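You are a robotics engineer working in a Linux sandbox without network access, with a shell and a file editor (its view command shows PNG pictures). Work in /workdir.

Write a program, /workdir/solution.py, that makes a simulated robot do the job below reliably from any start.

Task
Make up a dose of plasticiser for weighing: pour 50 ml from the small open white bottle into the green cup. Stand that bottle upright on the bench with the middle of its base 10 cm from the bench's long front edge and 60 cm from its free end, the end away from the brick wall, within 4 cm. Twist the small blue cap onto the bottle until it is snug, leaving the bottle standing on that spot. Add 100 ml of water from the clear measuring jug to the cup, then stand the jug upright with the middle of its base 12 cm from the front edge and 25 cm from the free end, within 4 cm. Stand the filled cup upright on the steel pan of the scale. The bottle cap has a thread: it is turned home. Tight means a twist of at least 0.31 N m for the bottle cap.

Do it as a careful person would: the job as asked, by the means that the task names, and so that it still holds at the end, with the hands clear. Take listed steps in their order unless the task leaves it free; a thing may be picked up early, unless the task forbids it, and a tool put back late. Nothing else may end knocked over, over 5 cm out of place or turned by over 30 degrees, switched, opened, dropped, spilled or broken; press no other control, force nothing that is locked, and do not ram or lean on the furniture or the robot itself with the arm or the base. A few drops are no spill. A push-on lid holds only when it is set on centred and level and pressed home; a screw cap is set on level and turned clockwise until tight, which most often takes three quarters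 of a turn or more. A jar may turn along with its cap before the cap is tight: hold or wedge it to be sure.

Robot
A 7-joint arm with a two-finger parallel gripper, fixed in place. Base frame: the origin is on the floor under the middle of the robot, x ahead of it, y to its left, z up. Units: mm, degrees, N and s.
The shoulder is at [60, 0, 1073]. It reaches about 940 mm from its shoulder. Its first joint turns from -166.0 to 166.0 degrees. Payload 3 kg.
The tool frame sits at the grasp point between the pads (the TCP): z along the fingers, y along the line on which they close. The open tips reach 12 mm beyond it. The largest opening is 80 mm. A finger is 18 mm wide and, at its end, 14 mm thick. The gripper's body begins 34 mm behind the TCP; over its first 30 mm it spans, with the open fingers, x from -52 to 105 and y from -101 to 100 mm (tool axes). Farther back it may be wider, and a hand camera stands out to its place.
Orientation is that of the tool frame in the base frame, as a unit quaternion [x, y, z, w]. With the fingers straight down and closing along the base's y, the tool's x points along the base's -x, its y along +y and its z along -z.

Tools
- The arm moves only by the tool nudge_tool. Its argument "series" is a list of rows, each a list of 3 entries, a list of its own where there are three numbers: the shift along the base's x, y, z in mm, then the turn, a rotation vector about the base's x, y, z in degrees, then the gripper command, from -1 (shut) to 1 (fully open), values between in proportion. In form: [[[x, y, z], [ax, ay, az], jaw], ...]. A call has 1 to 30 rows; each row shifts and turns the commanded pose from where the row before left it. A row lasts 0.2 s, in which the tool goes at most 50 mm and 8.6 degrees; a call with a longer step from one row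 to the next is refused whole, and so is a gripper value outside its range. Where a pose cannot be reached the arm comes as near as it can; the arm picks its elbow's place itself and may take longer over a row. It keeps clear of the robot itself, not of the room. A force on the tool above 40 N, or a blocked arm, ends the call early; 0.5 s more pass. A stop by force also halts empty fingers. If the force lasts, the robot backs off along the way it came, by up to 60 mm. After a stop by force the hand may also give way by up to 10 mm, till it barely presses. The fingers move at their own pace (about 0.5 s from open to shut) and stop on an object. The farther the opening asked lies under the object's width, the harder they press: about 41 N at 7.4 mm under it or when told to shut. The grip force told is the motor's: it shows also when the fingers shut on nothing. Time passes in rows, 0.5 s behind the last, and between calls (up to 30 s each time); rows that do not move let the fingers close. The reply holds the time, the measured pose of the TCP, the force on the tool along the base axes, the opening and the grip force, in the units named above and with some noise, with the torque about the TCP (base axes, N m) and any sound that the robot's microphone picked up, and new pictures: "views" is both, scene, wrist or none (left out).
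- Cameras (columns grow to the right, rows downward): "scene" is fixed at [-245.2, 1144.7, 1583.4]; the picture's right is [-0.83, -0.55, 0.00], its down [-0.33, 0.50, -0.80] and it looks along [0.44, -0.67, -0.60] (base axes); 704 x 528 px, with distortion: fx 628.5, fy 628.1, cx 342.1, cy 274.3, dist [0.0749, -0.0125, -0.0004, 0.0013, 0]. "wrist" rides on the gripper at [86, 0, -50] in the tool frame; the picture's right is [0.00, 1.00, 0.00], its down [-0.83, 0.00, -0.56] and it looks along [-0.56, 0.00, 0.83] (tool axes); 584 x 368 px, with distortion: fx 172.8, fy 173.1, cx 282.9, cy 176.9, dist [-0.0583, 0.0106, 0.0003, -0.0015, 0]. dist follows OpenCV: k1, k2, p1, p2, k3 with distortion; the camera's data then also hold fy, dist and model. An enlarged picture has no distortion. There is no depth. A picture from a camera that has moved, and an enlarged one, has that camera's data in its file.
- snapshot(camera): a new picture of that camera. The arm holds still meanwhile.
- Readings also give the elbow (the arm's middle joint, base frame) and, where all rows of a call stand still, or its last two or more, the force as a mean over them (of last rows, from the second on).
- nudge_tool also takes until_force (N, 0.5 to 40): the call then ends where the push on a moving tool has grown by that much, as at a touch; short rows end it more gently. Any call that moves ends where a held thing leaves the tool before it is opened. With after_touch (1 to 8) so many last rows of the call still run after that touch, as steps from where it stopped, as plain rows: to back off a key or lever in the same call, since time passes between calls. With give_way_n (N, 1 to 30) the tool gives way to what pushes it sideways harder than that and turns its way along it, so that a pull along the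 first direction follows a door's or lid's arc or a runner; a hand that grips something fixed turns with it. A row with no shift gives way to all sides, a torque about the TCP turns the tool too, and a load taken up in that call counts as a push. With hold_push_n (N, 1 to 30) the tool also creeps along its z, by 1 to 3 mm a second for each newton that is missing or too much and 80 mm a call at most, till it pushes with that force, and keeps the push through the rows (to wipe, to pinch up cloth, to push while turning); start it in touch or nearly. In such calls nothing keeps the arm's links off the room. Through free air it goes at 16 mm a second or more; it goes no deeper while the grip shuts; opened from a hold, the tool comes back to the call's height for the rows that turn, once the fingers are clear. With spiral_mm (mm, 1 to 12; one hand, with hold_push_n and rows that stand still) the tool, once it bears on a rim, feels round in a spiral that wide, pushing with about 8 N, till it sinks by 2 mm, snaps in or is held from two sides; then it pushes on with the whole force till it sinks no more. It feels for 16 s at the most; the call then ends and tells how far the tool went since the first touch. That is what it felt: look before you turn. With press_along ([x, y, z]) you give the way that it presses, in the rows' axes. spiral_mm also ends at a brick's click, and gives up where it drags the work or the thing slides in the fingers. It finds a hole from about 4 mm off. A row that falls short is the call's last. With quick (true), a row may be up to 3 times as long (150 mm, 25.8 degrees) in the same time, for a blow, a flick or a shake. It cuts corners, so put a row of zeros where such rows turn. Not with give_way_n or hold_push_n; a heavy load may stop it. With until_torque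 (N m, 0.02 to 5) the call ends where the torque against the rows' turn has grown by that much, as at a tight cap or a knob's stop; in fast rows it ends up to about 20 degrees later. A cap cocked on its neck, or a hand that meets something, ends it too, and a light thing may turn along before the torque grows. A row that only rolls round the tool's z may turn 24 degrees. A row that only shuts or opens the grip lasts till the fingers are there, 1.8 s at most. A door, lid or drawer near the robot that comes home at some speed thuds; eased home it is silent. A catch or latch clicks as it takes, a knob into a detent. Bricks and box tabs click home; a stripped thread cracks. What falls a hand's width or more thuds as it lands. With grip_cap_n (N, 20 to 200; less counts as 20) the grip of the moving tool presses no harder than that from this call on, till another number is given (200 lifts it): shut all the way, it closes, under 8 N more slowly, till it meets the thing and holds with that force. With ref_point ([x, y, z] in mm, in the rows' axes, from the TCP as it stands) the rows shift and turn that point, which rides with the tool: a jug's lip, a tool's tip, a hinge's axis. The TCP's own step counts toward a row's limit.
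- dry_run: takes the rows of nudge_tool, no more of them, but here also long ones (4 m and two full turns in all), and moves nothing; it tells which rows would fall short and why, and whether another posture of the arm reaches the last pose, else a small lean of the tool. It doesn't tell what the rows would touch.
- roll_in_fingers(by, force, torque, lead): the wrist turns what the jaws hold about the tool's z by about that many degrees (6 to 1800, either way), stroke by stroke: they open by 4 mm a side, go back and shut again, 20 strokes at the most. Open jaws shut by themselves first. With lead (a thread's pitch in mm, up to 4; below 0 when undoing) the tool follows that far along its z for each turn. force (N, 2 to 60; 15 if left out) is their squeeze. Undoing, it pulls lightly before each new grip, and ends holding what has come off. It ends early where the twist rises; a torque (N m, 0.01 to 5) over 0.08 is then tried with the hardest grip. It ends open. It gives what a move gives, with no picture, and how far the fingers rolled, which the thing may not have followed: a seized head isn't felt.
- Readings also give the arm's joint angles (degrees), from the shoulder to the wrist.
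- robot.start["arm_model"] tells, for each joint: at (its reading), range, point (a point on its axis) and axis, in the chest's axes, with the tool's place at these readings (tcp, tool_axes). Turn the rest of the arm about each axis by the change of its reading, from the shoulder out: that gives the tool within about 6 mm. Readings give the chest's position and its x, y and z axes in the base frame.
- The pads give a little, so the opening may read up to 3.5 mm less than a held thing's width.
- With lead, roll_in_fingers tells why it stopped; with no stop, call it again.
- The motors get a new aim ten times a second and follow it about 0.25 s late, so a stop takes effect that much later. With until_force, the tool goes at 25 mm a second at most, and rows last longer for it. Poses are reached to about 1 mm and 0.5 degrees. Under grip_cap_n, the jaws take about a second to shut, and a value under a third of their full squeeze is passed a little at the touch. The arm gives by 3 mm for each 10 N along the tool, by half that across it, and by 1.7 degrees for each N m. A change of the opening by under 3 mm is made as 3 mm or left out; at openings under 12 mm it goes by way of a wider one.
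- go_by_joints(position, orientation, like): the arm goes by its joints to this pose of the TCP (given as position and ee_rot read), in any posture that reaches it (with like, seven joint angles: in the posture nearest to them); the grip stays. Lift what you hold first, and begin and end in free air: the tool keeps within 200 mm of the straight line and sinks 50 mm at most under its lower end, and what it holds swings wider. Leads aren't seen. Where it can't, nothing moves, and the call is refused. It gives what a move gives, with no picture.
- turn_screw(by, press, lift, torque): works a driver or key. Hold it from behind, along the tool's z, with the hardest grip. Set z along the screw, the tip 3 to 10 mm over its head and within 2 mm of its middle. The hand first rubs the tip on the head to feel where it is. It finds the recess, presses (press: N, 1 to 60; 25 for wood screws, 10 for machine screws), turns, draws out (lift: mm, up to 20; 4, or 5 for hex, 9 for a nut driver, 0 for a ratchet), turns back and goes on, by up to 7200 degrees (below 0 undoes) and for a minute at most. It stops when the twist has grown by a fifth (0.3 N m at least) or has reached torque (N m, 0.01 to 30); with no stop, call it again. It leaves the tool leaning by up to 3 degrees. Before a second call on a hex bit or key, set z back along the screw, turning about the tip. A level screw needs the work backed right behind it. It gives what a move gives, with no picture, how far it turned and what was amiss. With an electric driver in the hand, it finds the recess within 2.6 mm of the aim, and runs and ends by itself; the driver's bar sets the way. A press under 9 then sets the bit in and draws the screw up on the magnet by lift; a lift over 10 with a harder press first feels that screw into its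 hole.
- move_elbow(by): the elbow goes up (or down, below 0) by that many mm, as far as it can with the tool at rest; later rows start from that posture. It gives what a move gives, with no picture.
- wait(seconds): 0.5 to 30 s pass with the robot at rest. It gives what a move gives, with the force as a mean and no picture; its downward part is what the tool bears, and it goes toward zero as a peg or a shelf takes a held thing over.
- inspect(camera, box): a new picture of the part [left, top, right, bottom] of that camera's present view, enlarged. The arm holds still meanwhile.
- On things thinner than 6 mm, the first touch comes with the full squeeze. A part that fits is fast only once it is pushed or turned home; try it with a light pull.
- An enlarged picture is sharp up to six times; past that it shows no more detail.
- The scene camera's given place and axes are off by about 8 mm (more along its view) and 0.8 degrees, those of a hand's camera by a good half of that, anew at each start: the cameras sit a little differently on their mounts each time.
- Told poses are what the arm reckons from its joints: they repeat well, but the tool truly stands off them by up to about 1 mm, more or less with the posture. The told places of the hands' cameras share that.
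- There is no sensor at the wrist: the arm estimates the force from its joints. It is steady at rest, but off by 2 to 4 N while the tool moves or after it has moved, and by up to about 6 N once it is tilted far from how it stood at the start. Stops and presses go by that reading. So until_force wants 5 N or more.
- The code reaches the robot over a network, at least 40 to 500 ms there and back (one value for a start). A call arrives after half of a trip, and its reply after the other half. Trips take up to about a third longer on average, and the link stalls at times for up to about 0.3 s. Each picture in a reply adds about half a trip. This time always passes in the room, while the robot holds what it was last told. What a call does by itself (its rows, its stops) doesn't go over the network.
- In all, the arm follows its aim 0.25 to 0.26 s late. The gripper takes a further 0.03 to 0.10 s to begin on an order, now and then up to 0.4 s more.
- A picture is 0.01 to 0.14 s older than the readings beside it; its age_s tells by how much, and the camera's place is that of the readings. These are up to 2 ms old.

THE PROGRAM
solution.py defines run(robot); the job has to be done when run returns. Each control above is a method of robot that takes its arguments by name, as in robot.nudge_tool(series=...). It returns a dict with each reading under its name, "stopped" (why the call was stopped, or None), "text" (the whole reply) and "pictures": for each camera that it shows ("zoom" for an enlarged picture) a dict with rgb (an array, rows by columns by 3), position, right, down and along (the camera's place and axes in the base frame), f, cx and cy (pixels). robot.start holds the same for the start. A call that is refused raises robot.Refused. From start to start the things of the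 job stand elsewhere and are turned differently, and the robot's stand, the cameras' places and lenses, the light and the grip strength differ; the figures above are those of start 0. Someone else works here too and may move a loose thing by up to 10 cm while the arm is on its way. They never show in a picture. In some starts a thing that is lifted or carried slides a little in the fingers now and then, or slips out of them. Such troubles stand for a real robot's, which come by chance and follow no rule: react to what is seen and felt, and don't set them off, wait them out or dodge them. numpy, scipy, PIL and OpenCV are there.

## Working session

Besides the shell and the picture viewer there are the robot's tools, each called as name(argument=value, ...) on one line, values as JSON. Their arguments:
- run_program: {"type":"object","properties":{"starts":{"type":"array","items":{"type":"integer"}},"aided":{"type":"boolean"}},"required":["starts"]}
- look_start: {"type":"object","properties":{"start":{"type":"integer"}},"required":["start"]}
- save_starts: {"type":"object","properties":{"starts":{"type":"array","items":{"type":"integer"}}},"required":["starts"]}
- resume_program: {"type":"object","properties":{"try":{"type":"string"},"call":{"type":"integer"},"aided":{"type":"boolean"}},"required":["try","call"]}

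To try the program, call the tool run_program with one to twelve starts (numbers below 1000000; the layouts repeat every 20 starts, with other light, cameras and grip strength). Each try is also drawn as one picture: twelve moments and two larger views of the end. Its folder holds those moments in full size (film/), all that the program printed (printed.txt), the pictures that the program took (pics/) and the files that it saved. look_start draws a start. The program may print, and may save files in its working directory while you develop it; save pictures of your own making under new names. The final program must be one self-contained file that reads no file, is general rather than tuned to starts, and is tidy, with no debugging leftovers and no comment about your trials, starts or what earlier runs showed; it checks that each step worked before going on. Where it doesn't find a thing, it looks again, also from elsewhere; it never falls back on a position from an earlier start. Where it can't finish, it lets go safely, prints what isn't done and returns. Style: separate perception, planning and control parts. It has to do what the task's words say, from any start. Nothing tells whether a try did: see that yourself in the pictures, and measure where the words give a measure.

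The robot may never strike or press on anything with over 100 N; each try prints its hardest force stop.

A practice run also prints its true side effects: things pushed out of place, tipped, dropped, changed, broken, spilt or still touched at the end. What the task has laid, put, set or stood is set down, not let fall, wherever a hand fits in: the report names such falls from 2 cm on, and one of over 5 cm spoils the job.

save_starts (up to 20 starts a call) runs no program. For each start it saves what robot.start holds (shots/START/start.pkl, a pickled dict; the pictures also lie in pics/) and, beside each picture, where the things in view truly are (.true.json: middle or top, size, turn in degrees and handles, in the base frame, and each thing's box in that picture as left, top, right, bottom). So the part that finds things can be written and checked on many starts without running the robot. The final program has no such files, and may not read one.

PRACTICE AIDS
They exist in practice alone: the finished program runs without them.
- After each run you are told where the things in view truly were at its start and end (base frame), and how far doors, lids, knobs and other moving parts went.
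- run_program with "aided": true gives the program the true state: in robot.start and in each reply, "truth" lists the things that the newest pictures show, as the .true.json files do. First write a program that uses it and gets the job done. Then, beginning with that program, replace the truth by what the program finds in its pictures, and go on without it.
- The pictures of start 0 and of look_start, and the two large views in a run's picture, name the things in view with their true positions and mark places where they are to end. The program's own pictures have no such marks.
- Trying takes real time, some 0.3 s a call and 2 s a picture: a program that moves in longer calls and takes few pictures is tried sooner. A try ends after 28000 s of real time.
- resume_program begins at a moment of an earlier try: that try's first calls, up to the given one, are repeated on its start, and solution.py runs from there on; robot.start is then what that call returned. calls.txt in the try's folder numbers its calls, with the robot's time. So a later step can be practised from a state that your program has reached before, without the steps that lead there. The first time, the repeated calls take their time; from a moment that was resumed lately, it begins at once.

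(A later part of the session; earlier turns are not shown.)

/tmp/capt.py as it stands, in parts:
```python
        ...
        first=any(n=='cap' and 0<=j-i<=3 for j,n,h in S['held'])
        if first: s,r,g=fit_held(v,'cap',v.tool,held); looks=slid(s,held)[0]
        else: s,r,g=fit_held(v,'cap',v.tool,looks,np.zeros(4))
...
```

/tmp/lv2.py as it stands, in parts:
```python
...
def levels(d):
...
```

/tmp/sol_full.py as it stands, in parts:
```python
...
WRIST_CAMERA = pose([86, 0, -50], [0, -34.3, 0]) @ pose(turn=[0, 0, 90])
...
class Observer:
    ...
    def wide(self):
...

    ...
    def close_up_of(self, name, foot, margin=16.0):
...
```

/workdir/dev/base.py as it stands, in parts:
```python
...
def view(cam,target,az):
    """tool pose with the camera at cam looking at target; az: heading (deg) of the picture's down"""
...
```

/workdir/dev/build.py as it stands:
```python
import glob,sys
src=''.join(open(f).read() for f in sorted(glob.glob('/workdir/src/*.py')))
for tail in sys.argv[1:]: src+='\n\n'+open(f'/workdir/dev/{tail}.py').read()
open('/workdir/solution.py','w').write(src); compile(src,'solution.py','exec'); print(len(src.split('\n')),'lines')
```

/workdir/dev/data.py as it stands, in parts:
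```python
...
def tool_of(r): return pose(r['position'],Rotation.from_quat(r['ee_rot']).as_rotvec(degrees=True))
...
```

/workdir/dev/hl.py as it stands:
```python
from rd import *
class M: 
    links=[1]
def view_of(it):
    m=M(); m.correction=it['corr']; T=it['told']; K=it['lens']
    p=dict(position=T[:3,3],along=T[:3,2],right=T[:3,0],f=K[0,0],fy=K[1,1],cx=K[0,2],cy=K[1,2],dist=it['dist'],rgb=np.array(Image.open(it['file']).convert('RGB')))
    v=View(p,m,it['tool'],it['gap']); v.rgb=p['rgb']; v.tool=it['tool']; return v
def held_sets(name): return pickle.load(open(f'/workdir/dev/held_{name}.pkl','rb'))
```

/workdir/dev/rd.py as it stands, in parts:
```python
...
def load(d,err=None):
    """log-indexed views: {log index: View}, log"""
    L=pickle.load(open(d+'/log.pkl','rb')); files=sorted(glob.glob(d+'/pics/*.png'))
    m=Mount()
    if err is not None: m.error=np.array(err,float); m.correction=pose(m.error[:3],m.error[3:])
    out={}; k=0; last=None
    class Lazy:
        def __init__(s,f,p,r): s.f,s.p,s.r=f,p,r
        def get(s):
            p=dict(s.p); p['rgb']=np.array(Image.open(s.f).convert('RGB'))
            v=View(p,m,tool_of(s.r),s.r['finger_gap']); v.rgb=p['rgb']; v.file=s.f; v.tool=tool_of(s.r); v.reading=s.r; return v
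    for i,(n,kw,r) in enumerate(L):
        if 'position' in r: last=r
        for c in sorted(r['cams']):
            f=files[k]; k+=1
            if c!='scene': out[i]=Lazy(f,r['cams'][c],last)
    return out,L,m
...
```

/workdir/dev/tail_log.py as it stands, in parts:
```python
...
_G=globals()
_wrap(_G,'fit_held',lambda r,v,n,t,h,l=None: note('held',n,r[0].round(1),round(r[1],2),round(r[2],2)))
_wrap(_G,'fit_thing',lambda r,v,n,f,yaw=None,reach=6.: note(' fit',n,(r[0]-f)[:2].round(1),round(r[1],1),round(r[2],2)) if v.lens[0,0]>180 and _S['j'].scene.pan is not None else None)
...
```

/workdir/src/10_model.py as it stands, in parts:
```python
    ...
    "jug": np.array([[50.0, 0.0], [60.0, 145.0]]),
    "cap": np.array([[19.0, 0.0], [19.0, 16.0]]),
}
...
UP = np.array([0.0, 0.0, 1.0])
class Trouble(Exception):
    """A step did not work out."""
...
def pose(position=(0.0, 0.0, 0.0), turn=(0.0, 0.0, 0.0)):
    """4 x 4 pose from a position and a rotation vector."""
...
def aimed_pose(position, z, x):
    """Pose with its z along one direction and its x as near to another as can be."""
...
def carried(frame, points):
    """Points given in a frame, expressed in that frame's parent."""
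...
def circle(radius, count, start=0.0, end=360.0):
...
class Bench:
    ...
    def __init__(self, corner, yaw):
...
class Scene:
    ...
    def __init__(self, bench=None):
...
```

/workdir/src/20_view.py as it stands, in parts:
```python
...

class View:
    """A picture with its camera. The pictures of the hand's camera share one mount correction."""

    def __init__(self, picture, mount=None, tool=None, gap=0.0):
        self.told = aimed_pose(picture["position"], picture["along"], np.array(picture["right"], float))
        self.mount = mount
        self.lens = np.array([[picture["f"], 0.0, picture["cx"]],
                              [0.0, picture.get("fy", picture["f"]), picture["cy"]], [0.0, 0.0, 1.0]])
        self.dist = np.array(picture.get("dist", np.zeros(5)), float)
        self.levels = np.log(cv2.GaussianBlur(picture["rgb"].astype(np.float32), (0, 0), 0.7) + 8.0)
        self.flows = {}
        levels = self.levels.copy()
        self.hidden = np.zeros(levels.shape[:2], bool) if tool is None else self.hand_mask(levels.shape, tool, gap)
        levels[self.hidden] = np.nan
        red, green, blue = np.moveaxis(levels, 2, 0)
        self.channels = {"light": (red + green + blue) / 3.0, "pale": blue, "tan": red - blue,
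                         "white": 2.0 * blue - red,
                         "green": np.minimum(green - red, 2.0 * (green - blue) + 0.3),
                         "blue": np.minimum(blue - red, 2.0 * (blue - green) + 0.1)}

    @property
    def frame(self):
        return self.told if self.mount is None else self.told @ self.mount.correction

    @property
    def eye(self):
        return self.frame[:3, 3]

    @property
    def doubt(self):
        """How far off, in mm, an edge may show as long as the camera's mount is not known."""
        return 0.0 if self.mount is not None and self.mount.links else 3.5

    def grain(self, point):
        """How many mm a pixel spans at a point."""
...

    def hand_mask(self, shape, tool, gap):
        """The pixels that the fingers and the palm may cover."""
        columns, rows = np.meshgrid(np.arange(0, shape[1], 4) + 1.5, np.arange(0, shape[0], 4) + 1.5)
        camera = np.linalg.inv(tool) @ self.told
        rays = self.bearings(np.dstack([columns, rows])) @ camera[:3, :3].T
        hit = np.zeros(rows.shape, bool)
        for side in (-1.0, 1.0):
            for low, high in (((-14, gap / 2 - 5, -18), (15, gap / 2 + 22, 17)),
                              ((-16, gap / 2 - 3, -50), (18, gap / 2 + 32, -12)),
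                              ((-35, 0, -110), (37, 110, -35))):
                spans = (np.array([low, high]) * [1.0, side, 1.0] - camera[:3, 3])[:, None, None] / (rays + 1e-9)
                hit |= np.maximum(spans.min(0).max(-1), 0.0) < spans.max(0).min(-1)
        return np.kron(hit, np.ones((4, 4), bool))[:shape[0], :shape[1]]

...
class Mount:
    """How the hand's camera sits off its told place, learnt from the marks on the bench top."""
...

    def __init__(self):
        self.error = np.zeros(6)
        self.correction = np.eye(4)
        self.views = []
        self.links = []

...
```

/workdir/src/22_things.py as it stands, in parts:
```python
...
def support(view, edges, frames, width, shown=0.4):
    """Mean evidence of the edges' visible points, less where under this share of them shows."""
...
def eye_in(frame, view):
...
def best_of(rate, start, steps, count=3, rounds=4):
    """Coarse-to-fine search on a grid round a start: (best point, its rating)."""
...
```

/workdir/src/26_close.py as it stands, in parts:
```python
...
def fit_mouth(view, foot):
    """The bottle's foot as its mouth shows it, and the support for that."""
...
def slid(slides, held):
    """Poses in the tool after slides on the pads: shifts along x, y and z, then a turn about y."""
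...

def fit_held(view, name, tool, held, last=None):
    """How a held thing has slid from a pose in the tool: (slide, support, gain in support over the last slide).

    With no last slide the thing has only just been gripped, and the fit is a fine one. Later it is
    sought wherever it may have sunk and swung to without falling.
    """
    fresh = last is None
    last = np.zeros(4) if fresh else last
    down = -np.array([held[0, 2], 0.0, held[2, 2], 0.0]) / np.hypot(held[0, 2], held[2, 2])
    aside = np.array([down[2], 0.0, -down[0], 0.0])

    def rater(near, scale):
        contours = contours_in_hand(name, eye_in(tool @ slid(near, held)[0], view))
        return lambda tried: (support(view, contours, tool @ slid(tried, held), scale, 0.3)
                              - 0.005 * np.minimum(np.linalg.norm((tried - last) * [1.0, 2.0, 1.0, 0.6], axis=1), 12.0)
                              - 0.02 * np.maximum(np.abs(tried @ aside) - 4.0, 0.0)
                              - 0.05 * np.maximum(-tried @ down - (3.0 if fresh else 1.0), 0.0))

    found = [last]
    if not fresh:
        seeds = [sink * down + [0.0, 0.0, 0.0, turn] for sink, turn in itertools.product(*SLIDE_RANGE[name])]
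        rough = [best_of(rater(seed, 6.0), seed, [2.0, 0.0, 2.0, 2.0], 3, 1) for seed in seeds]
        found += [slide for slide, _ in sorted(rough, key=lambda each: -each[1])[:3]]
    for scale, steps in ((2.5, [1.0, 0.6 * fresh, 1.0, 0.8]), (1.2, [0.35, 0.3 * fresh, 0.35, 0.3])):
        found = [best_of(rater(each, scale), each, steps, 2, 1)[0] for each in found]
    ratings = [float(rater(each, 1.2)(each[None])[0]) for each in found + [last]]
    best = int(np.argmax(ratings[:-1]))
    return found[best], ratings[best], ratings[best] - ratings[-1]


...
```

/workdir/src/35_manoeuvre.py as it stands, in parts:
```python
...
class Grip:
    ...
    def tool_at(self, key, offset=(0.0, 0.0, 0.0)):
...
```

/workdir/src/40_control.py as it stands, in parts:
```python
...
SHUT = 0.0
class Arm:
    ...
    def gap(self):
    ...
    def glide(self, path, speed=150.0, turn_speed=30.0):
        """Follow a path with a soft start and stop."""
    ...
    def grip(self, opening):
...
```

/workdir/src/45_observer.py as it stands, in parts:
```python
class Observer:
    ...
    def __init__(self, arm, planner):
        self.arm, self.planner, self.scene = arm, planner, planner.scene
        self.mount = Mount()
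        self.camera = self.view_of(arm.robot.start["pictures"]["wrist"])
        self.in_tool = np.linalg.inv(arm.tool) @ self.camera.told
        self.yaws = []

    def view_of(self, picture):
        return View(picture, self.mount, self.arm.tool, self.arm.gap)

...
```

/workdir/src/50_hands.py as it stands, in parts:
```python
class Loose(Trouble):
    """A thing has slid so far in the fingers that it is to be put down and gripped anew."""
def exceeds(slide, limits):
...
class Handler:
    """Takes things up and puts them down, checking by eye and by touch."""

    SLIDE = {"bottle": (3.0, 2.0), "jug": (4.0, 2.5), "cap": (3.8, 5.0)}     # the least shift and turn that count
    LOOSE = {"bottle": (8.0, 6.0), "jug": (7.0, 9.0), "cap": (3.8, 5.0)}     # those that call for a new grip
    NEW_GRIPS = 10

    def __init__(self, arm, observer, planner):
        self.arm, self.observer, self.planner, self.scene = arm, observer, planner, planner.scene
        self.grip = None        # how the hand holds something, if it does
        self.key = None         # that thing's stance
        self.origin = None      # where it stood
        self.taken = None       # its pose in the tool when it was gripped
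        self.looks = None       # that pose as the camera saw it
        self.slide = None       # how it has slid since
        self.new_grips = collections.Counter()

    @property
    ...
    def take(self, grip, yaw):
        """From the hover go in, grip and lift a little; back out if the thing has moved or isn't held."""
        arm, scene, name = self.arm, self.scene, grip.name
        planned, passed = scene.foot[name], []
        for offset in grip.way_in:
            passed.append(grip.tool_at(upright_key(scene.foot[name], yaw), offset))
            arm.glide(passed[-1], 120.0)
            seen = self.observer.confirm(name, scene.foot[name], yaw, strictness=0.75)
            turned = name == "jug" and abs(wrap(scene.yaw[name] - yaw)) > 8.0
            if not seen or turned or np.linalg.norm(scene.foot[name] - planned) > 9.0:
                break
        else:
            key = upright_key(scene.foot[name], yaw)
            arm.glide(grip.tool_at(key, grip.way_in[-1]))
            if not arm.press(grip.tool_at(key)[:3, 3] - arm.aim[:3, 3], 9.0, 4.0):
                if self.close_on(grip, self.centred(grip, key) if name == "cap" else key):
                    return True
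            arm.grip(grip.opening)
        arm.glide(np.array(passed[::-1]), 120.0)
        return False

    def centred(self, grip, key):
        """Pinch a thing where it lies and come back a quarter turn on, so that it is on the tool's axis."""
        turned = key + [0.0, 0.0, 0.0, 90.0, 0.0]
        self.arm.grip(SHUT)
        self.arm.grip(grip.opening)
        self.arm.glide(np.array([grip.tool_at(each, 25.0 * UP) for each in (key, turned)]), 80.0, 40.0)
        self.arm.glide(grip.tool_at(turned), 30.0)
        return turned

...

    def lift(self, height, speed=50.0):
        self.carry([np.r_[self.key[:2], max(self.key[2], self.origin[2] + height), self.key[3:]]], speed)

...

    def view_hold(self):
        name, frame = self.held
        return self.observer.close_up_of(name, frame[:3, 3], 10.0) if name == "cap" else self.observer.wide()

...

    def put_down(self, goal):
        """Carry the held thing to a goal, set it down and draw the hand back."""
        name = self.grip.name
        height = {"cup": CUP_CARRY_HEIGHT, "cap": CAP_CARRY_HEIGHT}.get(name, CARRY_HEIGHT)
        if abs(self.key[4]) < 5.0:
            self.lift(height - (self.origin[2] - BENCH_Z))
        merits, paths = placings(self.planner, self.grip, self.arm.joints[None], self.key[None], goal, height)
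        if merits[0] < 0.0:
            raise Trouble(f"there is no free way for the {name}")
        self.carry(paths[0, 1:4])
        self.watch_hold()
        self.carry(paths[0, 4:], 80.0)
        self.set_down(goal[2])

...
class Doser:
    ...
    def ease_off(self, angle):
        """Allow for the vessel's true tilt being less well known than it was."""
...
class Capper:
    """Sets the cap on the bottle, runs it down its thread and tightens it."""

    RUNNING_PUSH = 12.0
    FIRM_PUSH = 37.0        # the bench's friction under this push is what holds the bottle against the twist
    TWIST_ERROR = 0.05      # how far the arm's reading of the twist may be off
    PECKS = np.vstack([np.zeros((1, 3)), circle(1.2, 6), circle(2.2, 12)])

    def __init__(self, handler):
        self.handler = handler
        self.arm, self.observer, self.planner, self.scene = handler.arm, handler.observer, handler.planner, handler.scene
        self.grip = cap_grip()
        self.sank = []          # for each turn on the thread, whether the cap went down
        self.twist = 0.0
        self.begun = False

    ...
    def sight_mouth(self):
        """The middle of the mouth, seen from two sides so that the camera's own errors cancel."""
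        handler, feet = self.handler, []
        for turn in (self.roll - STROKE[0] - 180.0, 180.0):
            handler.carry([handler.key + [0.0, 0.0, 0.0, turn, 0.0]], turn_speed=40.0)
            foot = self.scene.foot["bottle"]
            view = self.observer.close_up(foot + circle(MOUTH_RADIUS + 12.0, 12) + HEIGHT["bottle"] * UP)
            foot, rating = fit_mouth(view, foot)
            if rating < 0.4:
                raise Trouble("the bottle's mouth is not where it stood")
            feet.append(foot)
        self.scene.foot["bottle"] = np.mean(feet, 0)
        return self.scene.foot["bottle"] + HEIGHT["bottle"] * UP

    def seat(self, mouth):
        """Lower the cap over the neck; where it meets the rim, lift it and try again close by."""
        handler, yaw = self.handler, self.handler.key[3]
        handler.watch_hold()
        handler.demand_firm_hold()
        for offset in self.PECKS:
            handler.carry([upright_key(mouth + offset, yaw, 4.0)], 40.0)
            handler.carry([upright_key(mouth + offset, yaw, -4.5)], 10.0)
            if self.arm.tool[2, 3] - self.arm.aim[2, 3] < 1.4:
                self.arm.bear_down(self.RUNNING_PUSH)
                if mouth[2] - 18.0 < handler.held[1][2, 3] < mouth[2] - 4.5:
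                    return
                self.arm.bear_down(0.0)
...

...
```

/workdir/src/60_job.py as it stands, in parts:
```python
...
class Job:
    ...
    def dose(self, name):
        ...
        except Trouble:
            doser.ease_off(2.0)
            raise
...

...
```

```bash
cd /workdir; python3 - <<'E'
p='src/20_view.py'; s=open(p).read()
s=s.replace('''    def __init__(self, picture, mount=None, tool=None, gap=0.0):
''','''    def __init__(self, picture, mount=None, gap=0.0):
''')
s=s.replace('''        self.hidden = np.zeros(levels.shape[:2], bool) if tool is None else self.hand_mask(levels.shape, tool, gap)
''','''        self.hidden = np.zeros(levels.shape[:2], bool) if mount is None else self.hand_mask(levels.shape, gap)
''')
s=s.replace('''    @property
    def eye(self):''','''    @property
    def tool(self):
        """The tool's pose that goes with a picture of the hand's camera."""
        return self.told @ np.linalg.inv(self.mount.in_tool)

    @property
    def eye(self):''')
s=s.replace('''    def hand_mask(self, shape, tool, gap):''','''    def hand_mask(self, shape, gap):''')
s=s.replace('''        camera = np.linalg.inv(tool) @ self.told
''','''        camera = self.mount.in_tool
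''')
s=s.replace('''    def __init__(self):
        self.error = np.zeros(6)
''','''    def __init__(self, in_tool):
        self.in_tool = in_tool
        self.error = np.zeros(6)
''')
s=s.replace('''class View:
    """A picture with its camera. The pictures of the hand's camera share one mount correction."""
''','''def camera_pose(picture):
    return aimed_pose(picture["position"], picture["along"], np.array(picture["right"], float))


class View:
    """A picture with its camera. The pictures of the hand's camera share one mount."""
''')
s=s.replace('''        self.told = aimed_pose(picture["position"], picture["along"], np.array(picture["right"], float))
''','''        self.told = camera_pose(picture)
''')
open(p,'w').write(s)

p='src/45_observer.py'; s=open(p).read()
s=s.replace('''        self.mount = Mount()
        self.camera = self.view_of(arm.robot.start["pictures"]["wrist"])
        self.in_tool = np.linalg.inv(arm.tool) @ self.camera.told
''','''        first = arm.robot.start["pictures"]["wrist"]
        self.mount = Mount(np.linalg.inv(arm.tool) @ camera_pose(first))
        self.camera = self.view_of(first)
''')
s=s.replace("View(picture, self.mount, self.arm.tool, self.arm.gap)","View(picture, self.mount, self.arm.gap)")
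s=s.replace("self.in_tool","self.mount.in_tool")
open(p,'w').write(s)

p='src/26_close.py'; s=open(p).read()
s=s.replace("def fit_held(view, name, tool, held, last=None):","def fit_held(view, name, held, last=None):")
s=s.replace("eye_in(tool @ slid(near, held)[0], view)","eye_in(view.tool @ slid(near, held)[0], view)").replace("support(view, contours, tool @ slid","support(view, contours, view.tool @ slid")
open(p,'w').write(s)

p='src/10_model.py'; s=open(p).read()
s=s.replace('[[19.0, 0.0], [19.0, 16.0]]','[[18.4, 0.0], [18.4, 16.0]]')
open(p,'w').write(s)

# dev helpers
p='dev/rd.py'; s=open(p).read()
s=s.replace("m=Mount()","m=Mount(np.linalg.inv(tool_of(L[0][2]))@camera_pose(L[0][2]['cams']['wrist']) if 'wrist' in L[0][2]['cams'] else WRIST_CAMERA)")
s=s.replace("View(p,m,tool_of(s.r),s.r['finger_gap'])","View(p,m,s.r['finger_gap'])").replace(" v.tool=tool_of(s.r);","")
open(p,'w').write(s)
p='dev/hl.py'; s=open(p).read()
s=s.replace("m=M();","m=M(); m.in_tool=WRIST_CAMERA;").replace("View(p,m,it['tool'],it['gap'])","View(p,m,it['gap'])").replace(" v.tool=it['tool'];","")
open(p,'w').write(s)
for p in ('/tmp/tr.py','/tmp/tv.py','/tmp/capt.py'):
    s=open(p).read(); s=s.replace(",v.tool,",","); open(p,'w').write(s)
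p='dev/tail_log.py'; s=open(p).read()
s=s.replace("lambda r,v,n,t,h,l=None","lambda r,v,n,h,l=None"); open(p,'w').write(s)
E
grep -n "in_tool\|Mount()" dev/*.py | head; python3 /tmp/capt.py | cut -c1-120
```

```text
dev/data.py:33:    m=Mount(); m.error=pickle.load(open(d+'/mount.pkl','rb')); m.correction=pose(m.error[:3],m.error[3:])
dev/hl.py:5:    m=M(); m.in_tool=WRIST_CAMERA; m.correction=it['corr']; T=it['told']; K=it['lens']
/027_start21 272 held cap [-2.4  0.9  2.   0.5] 0.89 0.4 -> [-0.6  1.2  1.6 -0.8] 0.91 0.61
/027_start21 280 held cap [-0.7  0.   1.4 -1.4] 0.62 0.2 -> [0. 0. 0. 0.] 0.85 0.0
/030_start30 176 held cap [ 1.4  1.2  0.6 -0.2] 0.88 0.9 -> [ 1.7  0.6  0.6 -1.9] 0.77 0.79
/030_start30 184 held cap [0.  0.  0.  0.5] 0.79 0.02 -> [ 0.7  0.  -0.4  0.6] 0.78 0.05
/030_start30 246 held cap [-0.7  0.   0.4  0. ] 0.82 0.05 -> [ 1.6  0.  -0.6  1.3] 0.81 0.29
/030_start30 248 held cap [-0.4  0.   0.4  0.5] 0.84 0.09 -> [ 1.6  0.  -0.6  1.3] 0.84 0.3
/030_start30 273 held cap [-1.7  1.5  0.4  0.5] 0.85 0.57 -> [-1.7  0.6  0.4 -0.8] 0.9 0.49
/030_start30 281 held cap [-1.   0.   0.   1.2] 0.8 0.25 -> [0.  0.  0.  0.3] 0.83 0.0
/030_start42 119 held cap [-2.4  1.2  1.   0.3] 0.92 0.44 -> [ 0.3  1.2  0.4 -0.3] 0.92 0.31
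/030_start42 127 held cap [ 0.7  0.  -0.4  0.8] 0.64 0.02 -> [ 0.   0.  -0.4  1.4] 0.9 0.09
/030_start43 117 held cap [-1.7  1.2  1.4 -0.3] 0.92 0.29 -> [ 1.   1.2  0.  -0.6] 0.92 0.43
/030_start43 125 held cap [-0.3  0.   0.6  0.8] 0.63 0.16 -> [-0.7  0.   0.4  0.2] 0.87 0.07
/030_start44 106 held cap [-2.7  1.2  1.7  1. ] 0.89 0.56 -> [-0.7  1.2  0.   2.2] 0.89 0.32
/030_start44 114 held cap [-0.3  0.  -0.7  0.6] 0.76 0.32 -> [-0.3  0.   0.3 -0.2] 0.86 0.01
/030_start48 611 held cap [2.7 0.6 2.4 1. ] 0.81 0.73 -> [ 2.7 -0.9  1.6 -1.4] 0.82 0.74
/030_start48 619 held cap [-1.4  0.   0.  -0.6] 0.54 0.33 -> [ 0.4  0.  -0.4  0.8] 0.84 0.02
```

```bash
cd /workdir; python3 - <<'E'
p='src/26_close.py'; s=open(p).read()
s=s.replace('''    for scale, steps in ((2.5, [1.0, 0.6 * fresh, 1.0, 0.8]), (1.2, [0.35, 0.3 * fresh, 0.35, 0.3])):
        found = [best_of(rater(each, scale), each, steps, 2, 1)[0] for each in found]
''','''    for scale, steps, count in ((2.5, [1.0, 0.6 * fresh, 1.0, 0.8], 3), (1.2, [0.35, 0.3 * fresh, 0.35, 0.3], 2)):
        found = [best_of(rater(each, scale), each, steps, count, 1)[0] for each in found]
''')
open(p,'w').write(s)

p='src/50_hands.py'; s=open(p).read()
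s=s.replace('''    SLIDE = {"bottle": (3.0, 2.0), "jug": (4.0, 2.5), "cap": (3.8, 5.0)}     # the least shift and turn that count
    LOOSE = {"bottle": (8.0, 6.0), "jug": (7.0, 9.0), "cap": (3.8, 5.0)}     # those that call for a new grip
''','''    SLIDE = {"bottle": (3.0, 1.8), "jug": (4.0, 2.5), "cap": (2.5, 4.0)}     # the least shift and turn that count
    LOOSE = {"bottle": (8.0, 6.0), "jug": (7.0, 9.0), "cap": (6.5, 4.0)}     # those that call for a new grip
    LEAST_SUPPORT = {"bottle": 0.42, "jug": 0.3, "cap": 0.45}
''')
s=s.replace('''        self.slide = None       # how it has slid since
''','''        self.slide = None       # how it has slid since
        self.hold_seen = True   # whether the last look showed that
''')
old=s[s.index("                if self.close_on(grip, self.centred"):s.index("    def lift(self")]
new='''                if self.close_on(grip, key):
                    return True
            arm.grip(grip.opening)
        arm.glide(np.array(passed[::-1]), 120.0)
        return False

    def pinch(self, grip):
        self.arm.grip(SHUT)
        return grip.gap[0] <= self.arm.gap <= grip.gap[1]

    def close_on(self, grip, key):
        """Shut the fingers, note how the thing looks in them and try the hold with a small lift.

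        The cap is pinched twice, a quarter turn apart, which brings it onto the tool's axis.
        """
        if not self.pinch(grip):
            return False
        if grip.name in self.SLIDE:
            self.looks = slid(fit_held(self.view_hold(grip), grip.name, grip.held)[0], grip.held)[0]
        if grip.name == "cap":
            first, key = key, key + [0.0, 0.0, 0.0, 90.0, 0.0]
            self.arm.grip(self.arm.gap + 5.0)
            self.arm.grip(grip.opening)
            self.arm.glide(np.array([grip.tool_at(each, 25.0 * UP) for each in (first, key)]), 80.0, 40.0)
            self.arm.glide(grip.tool_at(key), 30.0)
            if not self.pinch(grip):
                return False
        self.grip, self.key, self.origin = copy.copy(grip), key, key[:3]
        self.taken, self.slide, self.hold_seen = grip.held, np.zeros(4), True
        del self.scene.foot[grip.name]
        self.lift(12.0, 30.0)
        return True

'''
s=s.replace(old,new)
old=s[s.index("    def view_hold(self):"):s.index("    def put_down(self, goal):")]
new='''    def view_hold(self, grip):
        foot = (self.arm.tool @ grip.held)[:3, 3]
        return self.observer.close_up_of("cap", foot, 10.0) if grip.name == "cap" else self.observer.wide()

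    def watch_hold(self):
        """Look how the thing sits in the fingers and allow for any slide. Tells whether it has slid."""
        name = self.grip.name
        if name not in self.SLIDE:
            return False
        slide, rating, gain = fit_held(self.view_hold(self.grip), name, self.looks, self.slide)
        self.hold_seen = rating > self.LEAST_SUPPORT[name]
        if rating < 0.75 * self.LEAST_SUPPORT[name] or gain < 0.06 or not exceeds(slide - self.slide, self.SLIDE[name]):
            return False
        self.slide, self.grip.held = slide, slid(slide, self.taken)[0]
        return True

    def demand_firm_hold(self):
        name = self.grip.name
        if (exceeds(self.slide, self.LOOSE[name]) or not self.hold_seen) and self.new_grips[name] < self.NEW_GRIPS:
            self.new_grips[name] += 1
            raise Loose(f"the {name} no longer sits as it was gripped")

'''
s=s.replace(old,new)
s=s.replace('''    PECKS = np.vstack([np.zeros((1, 3)), circle(1.2, 6), circle(2.2, 12)])
''','''    PECKS = sorted(itertools.product((0.0, 2.0, -2.0, 4.0, -4.0), (0.0, 1.8, -1.8), [0.0]), key=np.linalg.norm)
''')
s=s.replace('''            foot, rating = fit_mouth(view, foot)
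            if rating < 0.4:
                raise Trouble("the bottle's mouth is not where it stood")
            feet.append(foot)
''','''            foot, rating = fit_mouth(view, foot)
            if rating < 0.4:
                raise Trouble("the bottle's mouth is not where it stood")
            feet.append(foot + (self.arm.tool - view.tool)[:3, 3] * [1.0, 1.0, 0.0])
''')
s=s.replace('''        """Lower the cap over the neck; where it meets the rim, lift it and try again close by."""''','''        """Lower the cap over the neck; where it meets the rim, try again close by, chiefly along the pads."""''')
s=s.replace('''        for offset in self.PECKS:
''','''        for offset in carried(pose(turn=yaw * UP), self.PECKS):
''')
s=s.replace('''        arm.grip(SHUT)
        if not self.grip.gap[0] <= arm.gap <= self.grip.gap[1]:
            raise Trouble("the fingers missed the cap")''','''        if not self.handler.pinch(self.grip):
            raise Trouble("the fingers missed the cap")''')
open(p,'w').write(s)
p='src/60_job.py'; s=open(p).read()
s=s.replace("doser.ease_off(2.0)","doser.ease_off(2.0 if self.handler.hold_seen else 8.0)")
open(p,'w').write(s)
E
cat dev/tail_cap.py; python3 dev/build.py tail_log; grep -n "twist" runs/030_start43/notes.txt | tail -42 | cut -c1-120
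```

```text
def dev_run(robot):
    job=Job(robot); job.observer.survey()
    h=job.handler
    print(job.attempt(lambda: job.stand('bottle')))
    job.TRIES=2
    print(job.attempt(job.cap))
2269 lines
51:150 twist 70.0 0.7 [459.0, 410.4, 1009.6] [0.7, 0.0, 10.3] 0.08 -80.5 36.7
52:151 twist 70.0 1.0 [459.6, 410.6, 1008.6] [0.0, -0.8, 10.5] 0.0 -11.2 36.7
53:152 twist 70.0 0.7 [459.4, 409.8, 1007.9] [2.0, -1.0, 9.7] 0.03 59.0 36.7
54:161 twist 70.0 0.2 [460.3, 408.6, 1010.6] [0.6, -3.3, 14.0] 0.09 -80.3 36.7
55:162 twist 70.0 0.2 [460.1, 409.6, 1010.4] [0.5, -1.2, 12.7] 0.15 -10.6 36.7
56:168 twist 4.0 0.0 [460.0, 408.4, 1011.0] [0.8, -1.6, 0.2] 0.01 -145.5 37.1
57:169 twist 4.0 0.0 [460.0, 408.4, 1011.0] [0.8, -2.4, -0.6] 0.08 -141.8 37.1
58:170 twist 4.0 0.0 [460.1, 408.3, 1011.0] [0.6, -1.3, 0.7] -0.01 -138.0 37.1
59:171 twist 4.0 0.0 [460.1, 408.2, 1011.0] [1.3, -0.8, -0.8] 0.05 -134.0 37.1
60:172 twist 4.0 0.0 [460.1, 408.2, 1011.0] [-0.3, -1.4, 0.7] 0.03 -129.9 37.1
61:173 twist 4.0 0.0 [460.2, 408.1, 1011.0] [1.1, -0.5, -0.4] 0.03 -125.8 37.1
62:174 twist 4.0 -0.1 [459.7, 409.0, 1011.1] [1.6, -0.1, 0.1] 0.03 -122.0 37.1
63:175 twist 4.0 0.1 [459.7, 408.9, 1011.0] [1.9, -0.8, -0.8] 0.04 -118.0 37.1
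64:176 twist 4.0 0.0 [459.7, 408.9, 1011.0] [1.6, -0.6, 0.7] -0.02 -113.9 37.1
65:177 twist 4.0 0.0 [459.7, 408.9, 1011.0] [1.2, -0.9, 0.0] 0.04 -110.1 37.1
66:178 twist 4.0 0.0 [459.7, 408.9, 1011.0] [1.4, -0.1, -0.8] 0.03 -105.9 37.1
67:179 twist 4.0 0.0 [459.7, 408.9, 1011.0] [1.7, 0.1, -0.3] 0.02 -102.1 37.1
68:180 twist 4.0 0.0 [459.8, 408.8, 1011.0] [1.9, -0.8, -0.4] -0.01 -98.1 37.1
69:181 twist 4.0 0.0 [459.8, 408.8, 1011.0] [0.8, -0.9, -0.4] -0.04 -94.1 37.1
70:186 twist 4.0 0.3 [460.6, 409.0, 1010.3] [-1.3, -1.6, 36.2] 0.28 -90.6 37.1
71:187 twist 4.0 0.1 [460.8, 409.1, 1010.2] [-2.6, -2.3, 35.0] 0.24 -86.8 37.1
72:188 twist 4.0 0.1 [461.2, 409.0, 1010.1] [1.6, -1.1, 34.6] 0.3 -82.6 37.1
73:189 twist 4.0 0.1 [461.5, 409.0, 1010.0] [1.5, -0.7, 32.6] 0.39 -78.6 37.1
74:190 twist 4.0 0.0 [461.5, 409.1, 1010.0] [2.2, -2.2, 32.9] 0.38 -74.6 37.1
75:191 twist 4.0 0.0 [461.6, 409.1, 1010.0] [1.8, -2.3, 32.9] 0.26 -70.8 37.1
76:192 twist 4.0 0.0 [461.4, 409.0, 1010.0] [2.2, -2.4, 34.0] 0.31 -66.8 37.1
77:193 twist 4.0 0.0 [461.1, 409.2, 1010.0] [0.2, -2.6, 32.5] 0.39 -62.8 37.1
78:194 twist 4.0 0.0 [461.1, 409.4, 1010.0] [-0.2, -1.6, 33.5] 0.33 -58.9 37.1
79:195 twist 4.0 -0.2 [460.7, 409.9, 1010.2] [-0.6, -2.5, 32.7] 0.27 -54.8 37.1
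80:196 twist 4.0 0.0 [460.9, 409.7, 1010.2] [1.0, 0.1, 32.0] 0.33 -51.0 37.1
81:198 twist 4.0 0.0 [460.8, 409.7, 1010.1] [2.2, 1.1, 36.0] 0.4 -46.9 37.1
82:199 twist 4.0 0.0 [461.1, 409.6, 1010.1] [0.3, -3.5, 36.4] 0.46 -42.9 37.1
83:200 twist 4.0 0.0 [460.8, 409.6, 1010.1] [2.1, -0.5, 37.4] 0.38 -38.7 37.1
84:201 twist 4.0 0.1 [461.0, 409.8, 1010.0] [-1.7, -1.9, 38.0] 0.37 -35.1 37.1
85:202 twist 4.0 0.0 [460.5, 409.8, 1010.0] [-0.3, -2.4, 36.3] 0.3 -30.9 37.1
86:203 twist 4.0 0.0 [461.0, 409.8, 1010.0] [1.4, -1.2, 38.0] 0.3 -27.0 37.1
87:204 twist 4.0 0.0 [461.0, 410.1, 1010.0] [-1.1, -2.1, 35.7] 0.23 -22.8 37.1
```

run_program(starts=[48,51,52,53], aided=true)

```text
start 48: the program ran to its end; ended at 2376 s after 1210 calls; force stops 0; side effects: none; picture: runs/031_start48/film.png
truly, at the start (base frame, mm): plasticiser bottle middle [538.0, 420.0, 932.0], turned 27.0 degrees; mixing cup middle [280.0, 440.0, 893.0], turned 0.0 degrees; front of the bench top [700.0, 440.0, 850.0], turned 0.0 degrees; measuring jug middle [135.0, 440.0, 922.0], turned 0.0 degrees; bench scale pan top [140.0, 880.0, 955.0], turned 0.0 degrees
truly, at the end (base frame, mm): plasticiser bottle middle [399.0, 406.0, 932.0], turned 131.0 degrees; mixing cup middle [147.0, 833.0, 998.0], turned 0.0 degrees; front of the bench top [700.0, 440.0, 850.0], turned 0.0 degrees; measuring jug middle [59.0, 421.0, 922.0], turned 7.0 degrees; scrubbing brush middle [97.0, 620.0, 892.0], turned 2.0 degrees; bottle cap middle [399.0, 406.0, 1010.0], turned -68.0 degrees; masonry sponge middle [270.0, 620.0, 873.0]; bench scale tare button middle [200.0, 716.0, 914.0], slid to -0.0 (shut 0.0, open 2.0)
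truly, parts that move: bench scale tare button slides from 0 (shut) to 2 (open) mm: -0 at the start, -0 to -0 on the way, -0 at the end; spray bottle trigger turns from 0 (shut) to 20 (open) degrees: -0 at the start, -0 to -0 on the way, -0 at the end; power isolator turns from -90 (shut) to 0 (open) degrees: 0 at the start, 0 to 0 on the way, 0 at the end; mortar pump slides from 0 (shut) to 35 (open) mm: -0 at the start, -0 to -0 on the way, -0 at the end; belt direction switch turns from -40 (shut) to 40 (open) degrees: 40 at the start, 40 to 40 on the way, 40 at the end; start button slides from 0 (shut) to 5 (open) mm: -0 at the start, -0 to -0 on the way, -0 at the end; stop button slides from 0 (shut) to 5 (open) mm: -0 at the start, -0 to -0 on the way, -0 at the end; belt speed dial turns from -60 (shut) to 60 (open) degrees: 0 at the start, 0 to 0 on the way, 0 at the end
Done: find the bench and the things.
Mishap: the bottle no longer sits as it was gripped.
Mishap: the bottle no longer sits as it was gripped.
Mishap: the bottle no longer sits as it was gripped.
Mishap: the bottle no longer sits as it was gripped.
Mishap: the bottle no longer sits as it was gripped.
Mishap: the bottle no longer sits as it was gripped.
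Mishap: the bottle no longer sits as it was gripped.
Mishap: the bottle slipped out of the fingers.
Mishap: the bottle no longer sits as it was gripped.
Mishap: the bottle no longer sits as it was gripped.
Mishap: the bottle no longer sits as it was gripped.
Done: pour the plasticiser (48 ml).
Done: stand the bottle on its spot (4 mm off).
Done: cap the bottle (0.37 N m, 4 mm off).
Done: add the water (101 ml).
Done: stand the jug on its spot (7 mm off).
Done: stand the cup on the scale (56 mm from the pan's middle).
Done: check that all is in place (bottle 3 mm off, jug 6 mm off).

start 51: the program ran to its end; ended at 604 s after 314 calls; force stops 0; side effects: none; picture: runs/031_start51/film.png
truly, at the start (base frame, mm): plasticiser bottle middle [581.0, -126.0, 932.0], turned -45.0 degrees; mixing cup middle [424.0, 70.0, 893.0], turned 48.0 degrees; front of the bench top [700.0, -219.0, 850.0], turned -45.0 degrees; measuring jug middle [266.0, 184.0, 922.0], turned 177.0 degrees; bench scale pan top [602.0, 475.0, 955.0], turned -45.0 degrees; bottle cap middle [644.0, -204.0, 858.0], turned -45.0 degrees
truly, at the end (base frame, mm): plasticiser bottle middle [473.0, -34.0, 932.0], turned 40.0 degrees; mixing cup middle [596.0, 474.0, 998.0], turned 136.0 degrees; front of the bench top [700.0, -219.0, 850.0], turned -45.0 degrees; measuring jug middle [220.0, 244.0, 922.0], turned 133.0 degrees; bench scale pan top [602.0, 475.0, 955.0], turned -45.0 degrees; scrubbing brush middle [387.0, 321.0, 892.0], turned -43.0 degrees; bench scale tare button middle [528.0, 317.0, 914.0], slid to -0.0 (shut 0.0, open 2.0); masonry sponge middle [510.0, 199.0, 873.0]; bottle cap middle [473.0, -34.0, 1010.0], turned -126.0 degrees; wire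 brush middle [319.0, 552.0, 870.0], turned 48.0 degrees
truly, parts that move: bench scale tare button slides from 0 (shut) to 2 (open) mm: -0 at the start, -0 to -0 on the way, -0 at the end; power isolator turns from -90 (shut) to 0 (open) degrees: 0 at the start, 0 to 0 on the way, 0 at the end; mortar pump slides from 0 (shut) to 35 (open) mm: -0 at the start, -0 to -0 on the way, -0 at the end; belt direction switch turns from -40 (shut) to 40 (open) degrees: 40 at the start, 40 to 40 on the way, 40 at the end; belt speed dial turns from -60 (shut) to 60 (open) degrees: 0 at the start, 0 to 0 on the way, 0 at the end; start button slides from 0 (shut) to 5 (open) mm: -0 at the start, -0 to -0 on the way, -0 at the end; stop button slides from 0 (shut) to 5 (open) mm: -0 at the start, -0 to -0 on the way, -0 at the end
Done: find the bench and the things.
Done: pour the plasticiser (48 ml).
Done: stand the bottle on its spot (8 mm off).
Done: cap the bottle (0.41 N m, 8 mm off).
Done: add the water (101 ml).
Done: stand the jug on its spot (5 mm off).
Done: stand the cup on the scale (0 mm from the pan's middle).
Done: check that all is in place (bottle 4 mm off, jug 6 mm off).

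start 52: the program ran to its end; ended at 744 s after 333 calls; force stops 0; side effects: none; picture: runs/031_start52/film.png
truly, at the start (base frame, mm): plasticiser bottle middle [592.0, 403.0, 932.0], turned 137.0 degrees; mixing cup middle [330.0, 414.0, 893.0], turned 0.0 degrees; front of the bench top [750.0, 390.0, 850.0], turned 0.0 degrees; measuring jug middle [73.0, 431.0, 922.0], turned -116.0 degrees; bench scale pan top [190.0, 854.0, 955.0], turned 0.0 degrees; scrubbing brush middle [147.0, 594.0, 892.0], turned 2.0 degrees; wire brush middle [-65.0, 709.0, 870.0], turned 93.0 degrees
truly, at the end (base frame, mm): plasticiser bottle middle [445.0, 355.0, 932.0], turned -127.0 degrees; mixing cup middle [189.0, 833.0, 998.0], turned 32.0 degrees; front of the bench top [750.0, 390.0, 850.0], turned 0.0 degrees; measuring jug middle [77.0, 370.0, 922.0], turned -158.0 degrees; bench scale pan top [190.0, 854.0, 955.0], turned 0.0 degrees; scrubbing brush middle [147.0, 594.0, 892.0], turned 2.0 degrees; bench scale tare button middle [250.0, 690.0, 914.0], slid to -0.0 (shut 0.0, open 2.0); bottle cap middle [445.0, 355.0, 1010.0], turned -60.0 degrees; masonry sponge middle [320.0, 594.0, 873.0]; wire brush middle [-65.0, 709.0, 870.0], turned 93.0 degrees
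truly, parts that move: bench scale tare button slides from 0 (shut) to 2 (open) mm: -0 at the start, -0 to -0 on the way, -0 at the end; power isolator turns from -90 (shut) to 0 (open) degrees: 0 at the start, 0 to 0 on the way, 0 at the end; mortar pump slides from 0 (shut) to 35 (open) mm: -0 at the start, -0 to -0 on the way, -0 at the end; belt direction switch turns from -40 (shut) to 40 (open) degrees: 40 at the start, 40 to 40 on the way, 40 at the end; stop button slides from 0 (shut) to 5 (open) mm: -0 at the start, -0 to -0 on the way, -0 at the end; start button slides from 0 (shut) to 5 (open) mm: -0 at the start, -0 to -0 on the way, -0 at the end; emergency stop slides from 0 (shut) to 8 (open) mm: 0 at the start, 0 to 0 on the way, 0 at the end; belt speed dial turns from -60 (shut) to 60 (open) degrees: 0 at the start, 0 to 0 on the way, 0 at the end
Done: find the bench and the things.
Done: pour the plasticiser (52 ml).
Done: stand the bottle on its spot (1 mm off).
Done: cap the bottle (0.36 N m, 4 mm off).
Done: add the water (99 ml).
Done: stand the jug on its spot (2 mm off).
Done: stand the cup on the scale (19 mm from the pan's middle).
Done: check that all is in place (bottle 5 mm off, jug 2 mm off).

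start 53: the program ran to its end; ended at 1459 s after 660 calls; force stops 0; side effects: none; picture: runs/031_start53/film.png
truly, at the start (base frame, mm): plasticiser bottle middle [568.0, 455.0, 932.0], turned 44.0 degrees; mixing cup middle [280.0, 440.0, 893.0], turned 0.0 degrees; front of the bench top [700.0, 440.0, 850.0], turned 0.0 degrees; measuring jug middle [138.0, 468.0, 922.0], turned -84.0 degrees; bench scale pan top [140.0, 880.0, 955.0], turned 0.0 degrees
truly, at the end (base frame, mm): plasticiser bottle middle [404.0, 408.0, 932.0], turned -133.0 degrees; mixing cup middle [141.0, 833.0, 998.0], turned 119.0 degrees; front of the bench top [700.0, 440.0, 850.0], turned 0.0 degrees; measuring jug middle [66.0, 416.0, 922.0], turned -45.0 degrees; bench scale pan top [140.0, 880.0, 955.0], turned 0.0 degrees; scrubbing brush middle [97.0, 620.0, 892.0], turned 2.0 degrees; bottle cap middle [404.0, 408.0, 1010.0], turned -27.0 degrees; masonry sponge middle [270.0, 620.0, 873.0]; bench scale tare button middle [200.0, 716.0, 914.0], slid to -0.0 (shut 0.0, open 2.0); mortar dropping middle [400.0, 620.0, 861.0], turned 100.0 degrees
truly, parts that move: bench scale tare button slides from 0 (shut) to 2 (open) mm: -0 at the start, -0 to -0 on the way, -0 at the end; mortar pump slides from 0 (shut) to 35 (open) mm: -0 at the start, -0 to -0 on the way, -0 at the end; power isolator turns from -90 (shut) to 0 (open) degrees: 0 at the start, 0 to 0 on the way, 0 at the end; belt direction switch turns from -40 (shut) to 40 (open) degrees: 40 at the start, 40 to 40 on the way, 40 at the end; start button slides from 0 (shut) to 5 (open) mm: -0 at the start, -0 to -0 on the way, -0 at the end; belt speed dial turns from -60 (shut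) to 60 (open) degrees: 0 at the start, 0 to 0 on the way, 0 at the end; stop button slides from 0 (shut) to 5 (open) mm: -0 at the start, -0 to -0 on the way, -0 at the end; count reset button slides from 0 (shut) to 5 (open) mm: -0 at the start, -0 to -0 on the way, -0 at the end
Done: find the bench and the things.
Mishap: the bottle no longer sits as it was gripped.
Mishap: the bottle no longer sits as it was gripped.
Mishap: the bottle slipped out of the fingers.
Mishap: the bottle no longer sits as it was gripped.
Mishap: the bottle slipped out of the fingers.
Mishap: the bottle no longer sits as it was gripped.
Mishap: the bottle slipped out of the fingers.
Mishap: the bottle no longer sits as it was gripped.
Done: pour the plasticiser (48 ml).
Done: stand the bottle on its spot (2 mm off).
Mishap: the cap slipped out of the fingers.
Done: cap the bottle (0.32 N m, 3 mm off).
Done: add the water (99 ml).
Done: stand the jug on its spot (3 mm off).
Done: stand the cup on the scale (41 mm from the pan's middle).
Done: check that all is in place (bottle 2 mm off, jug 3 mm off).
```

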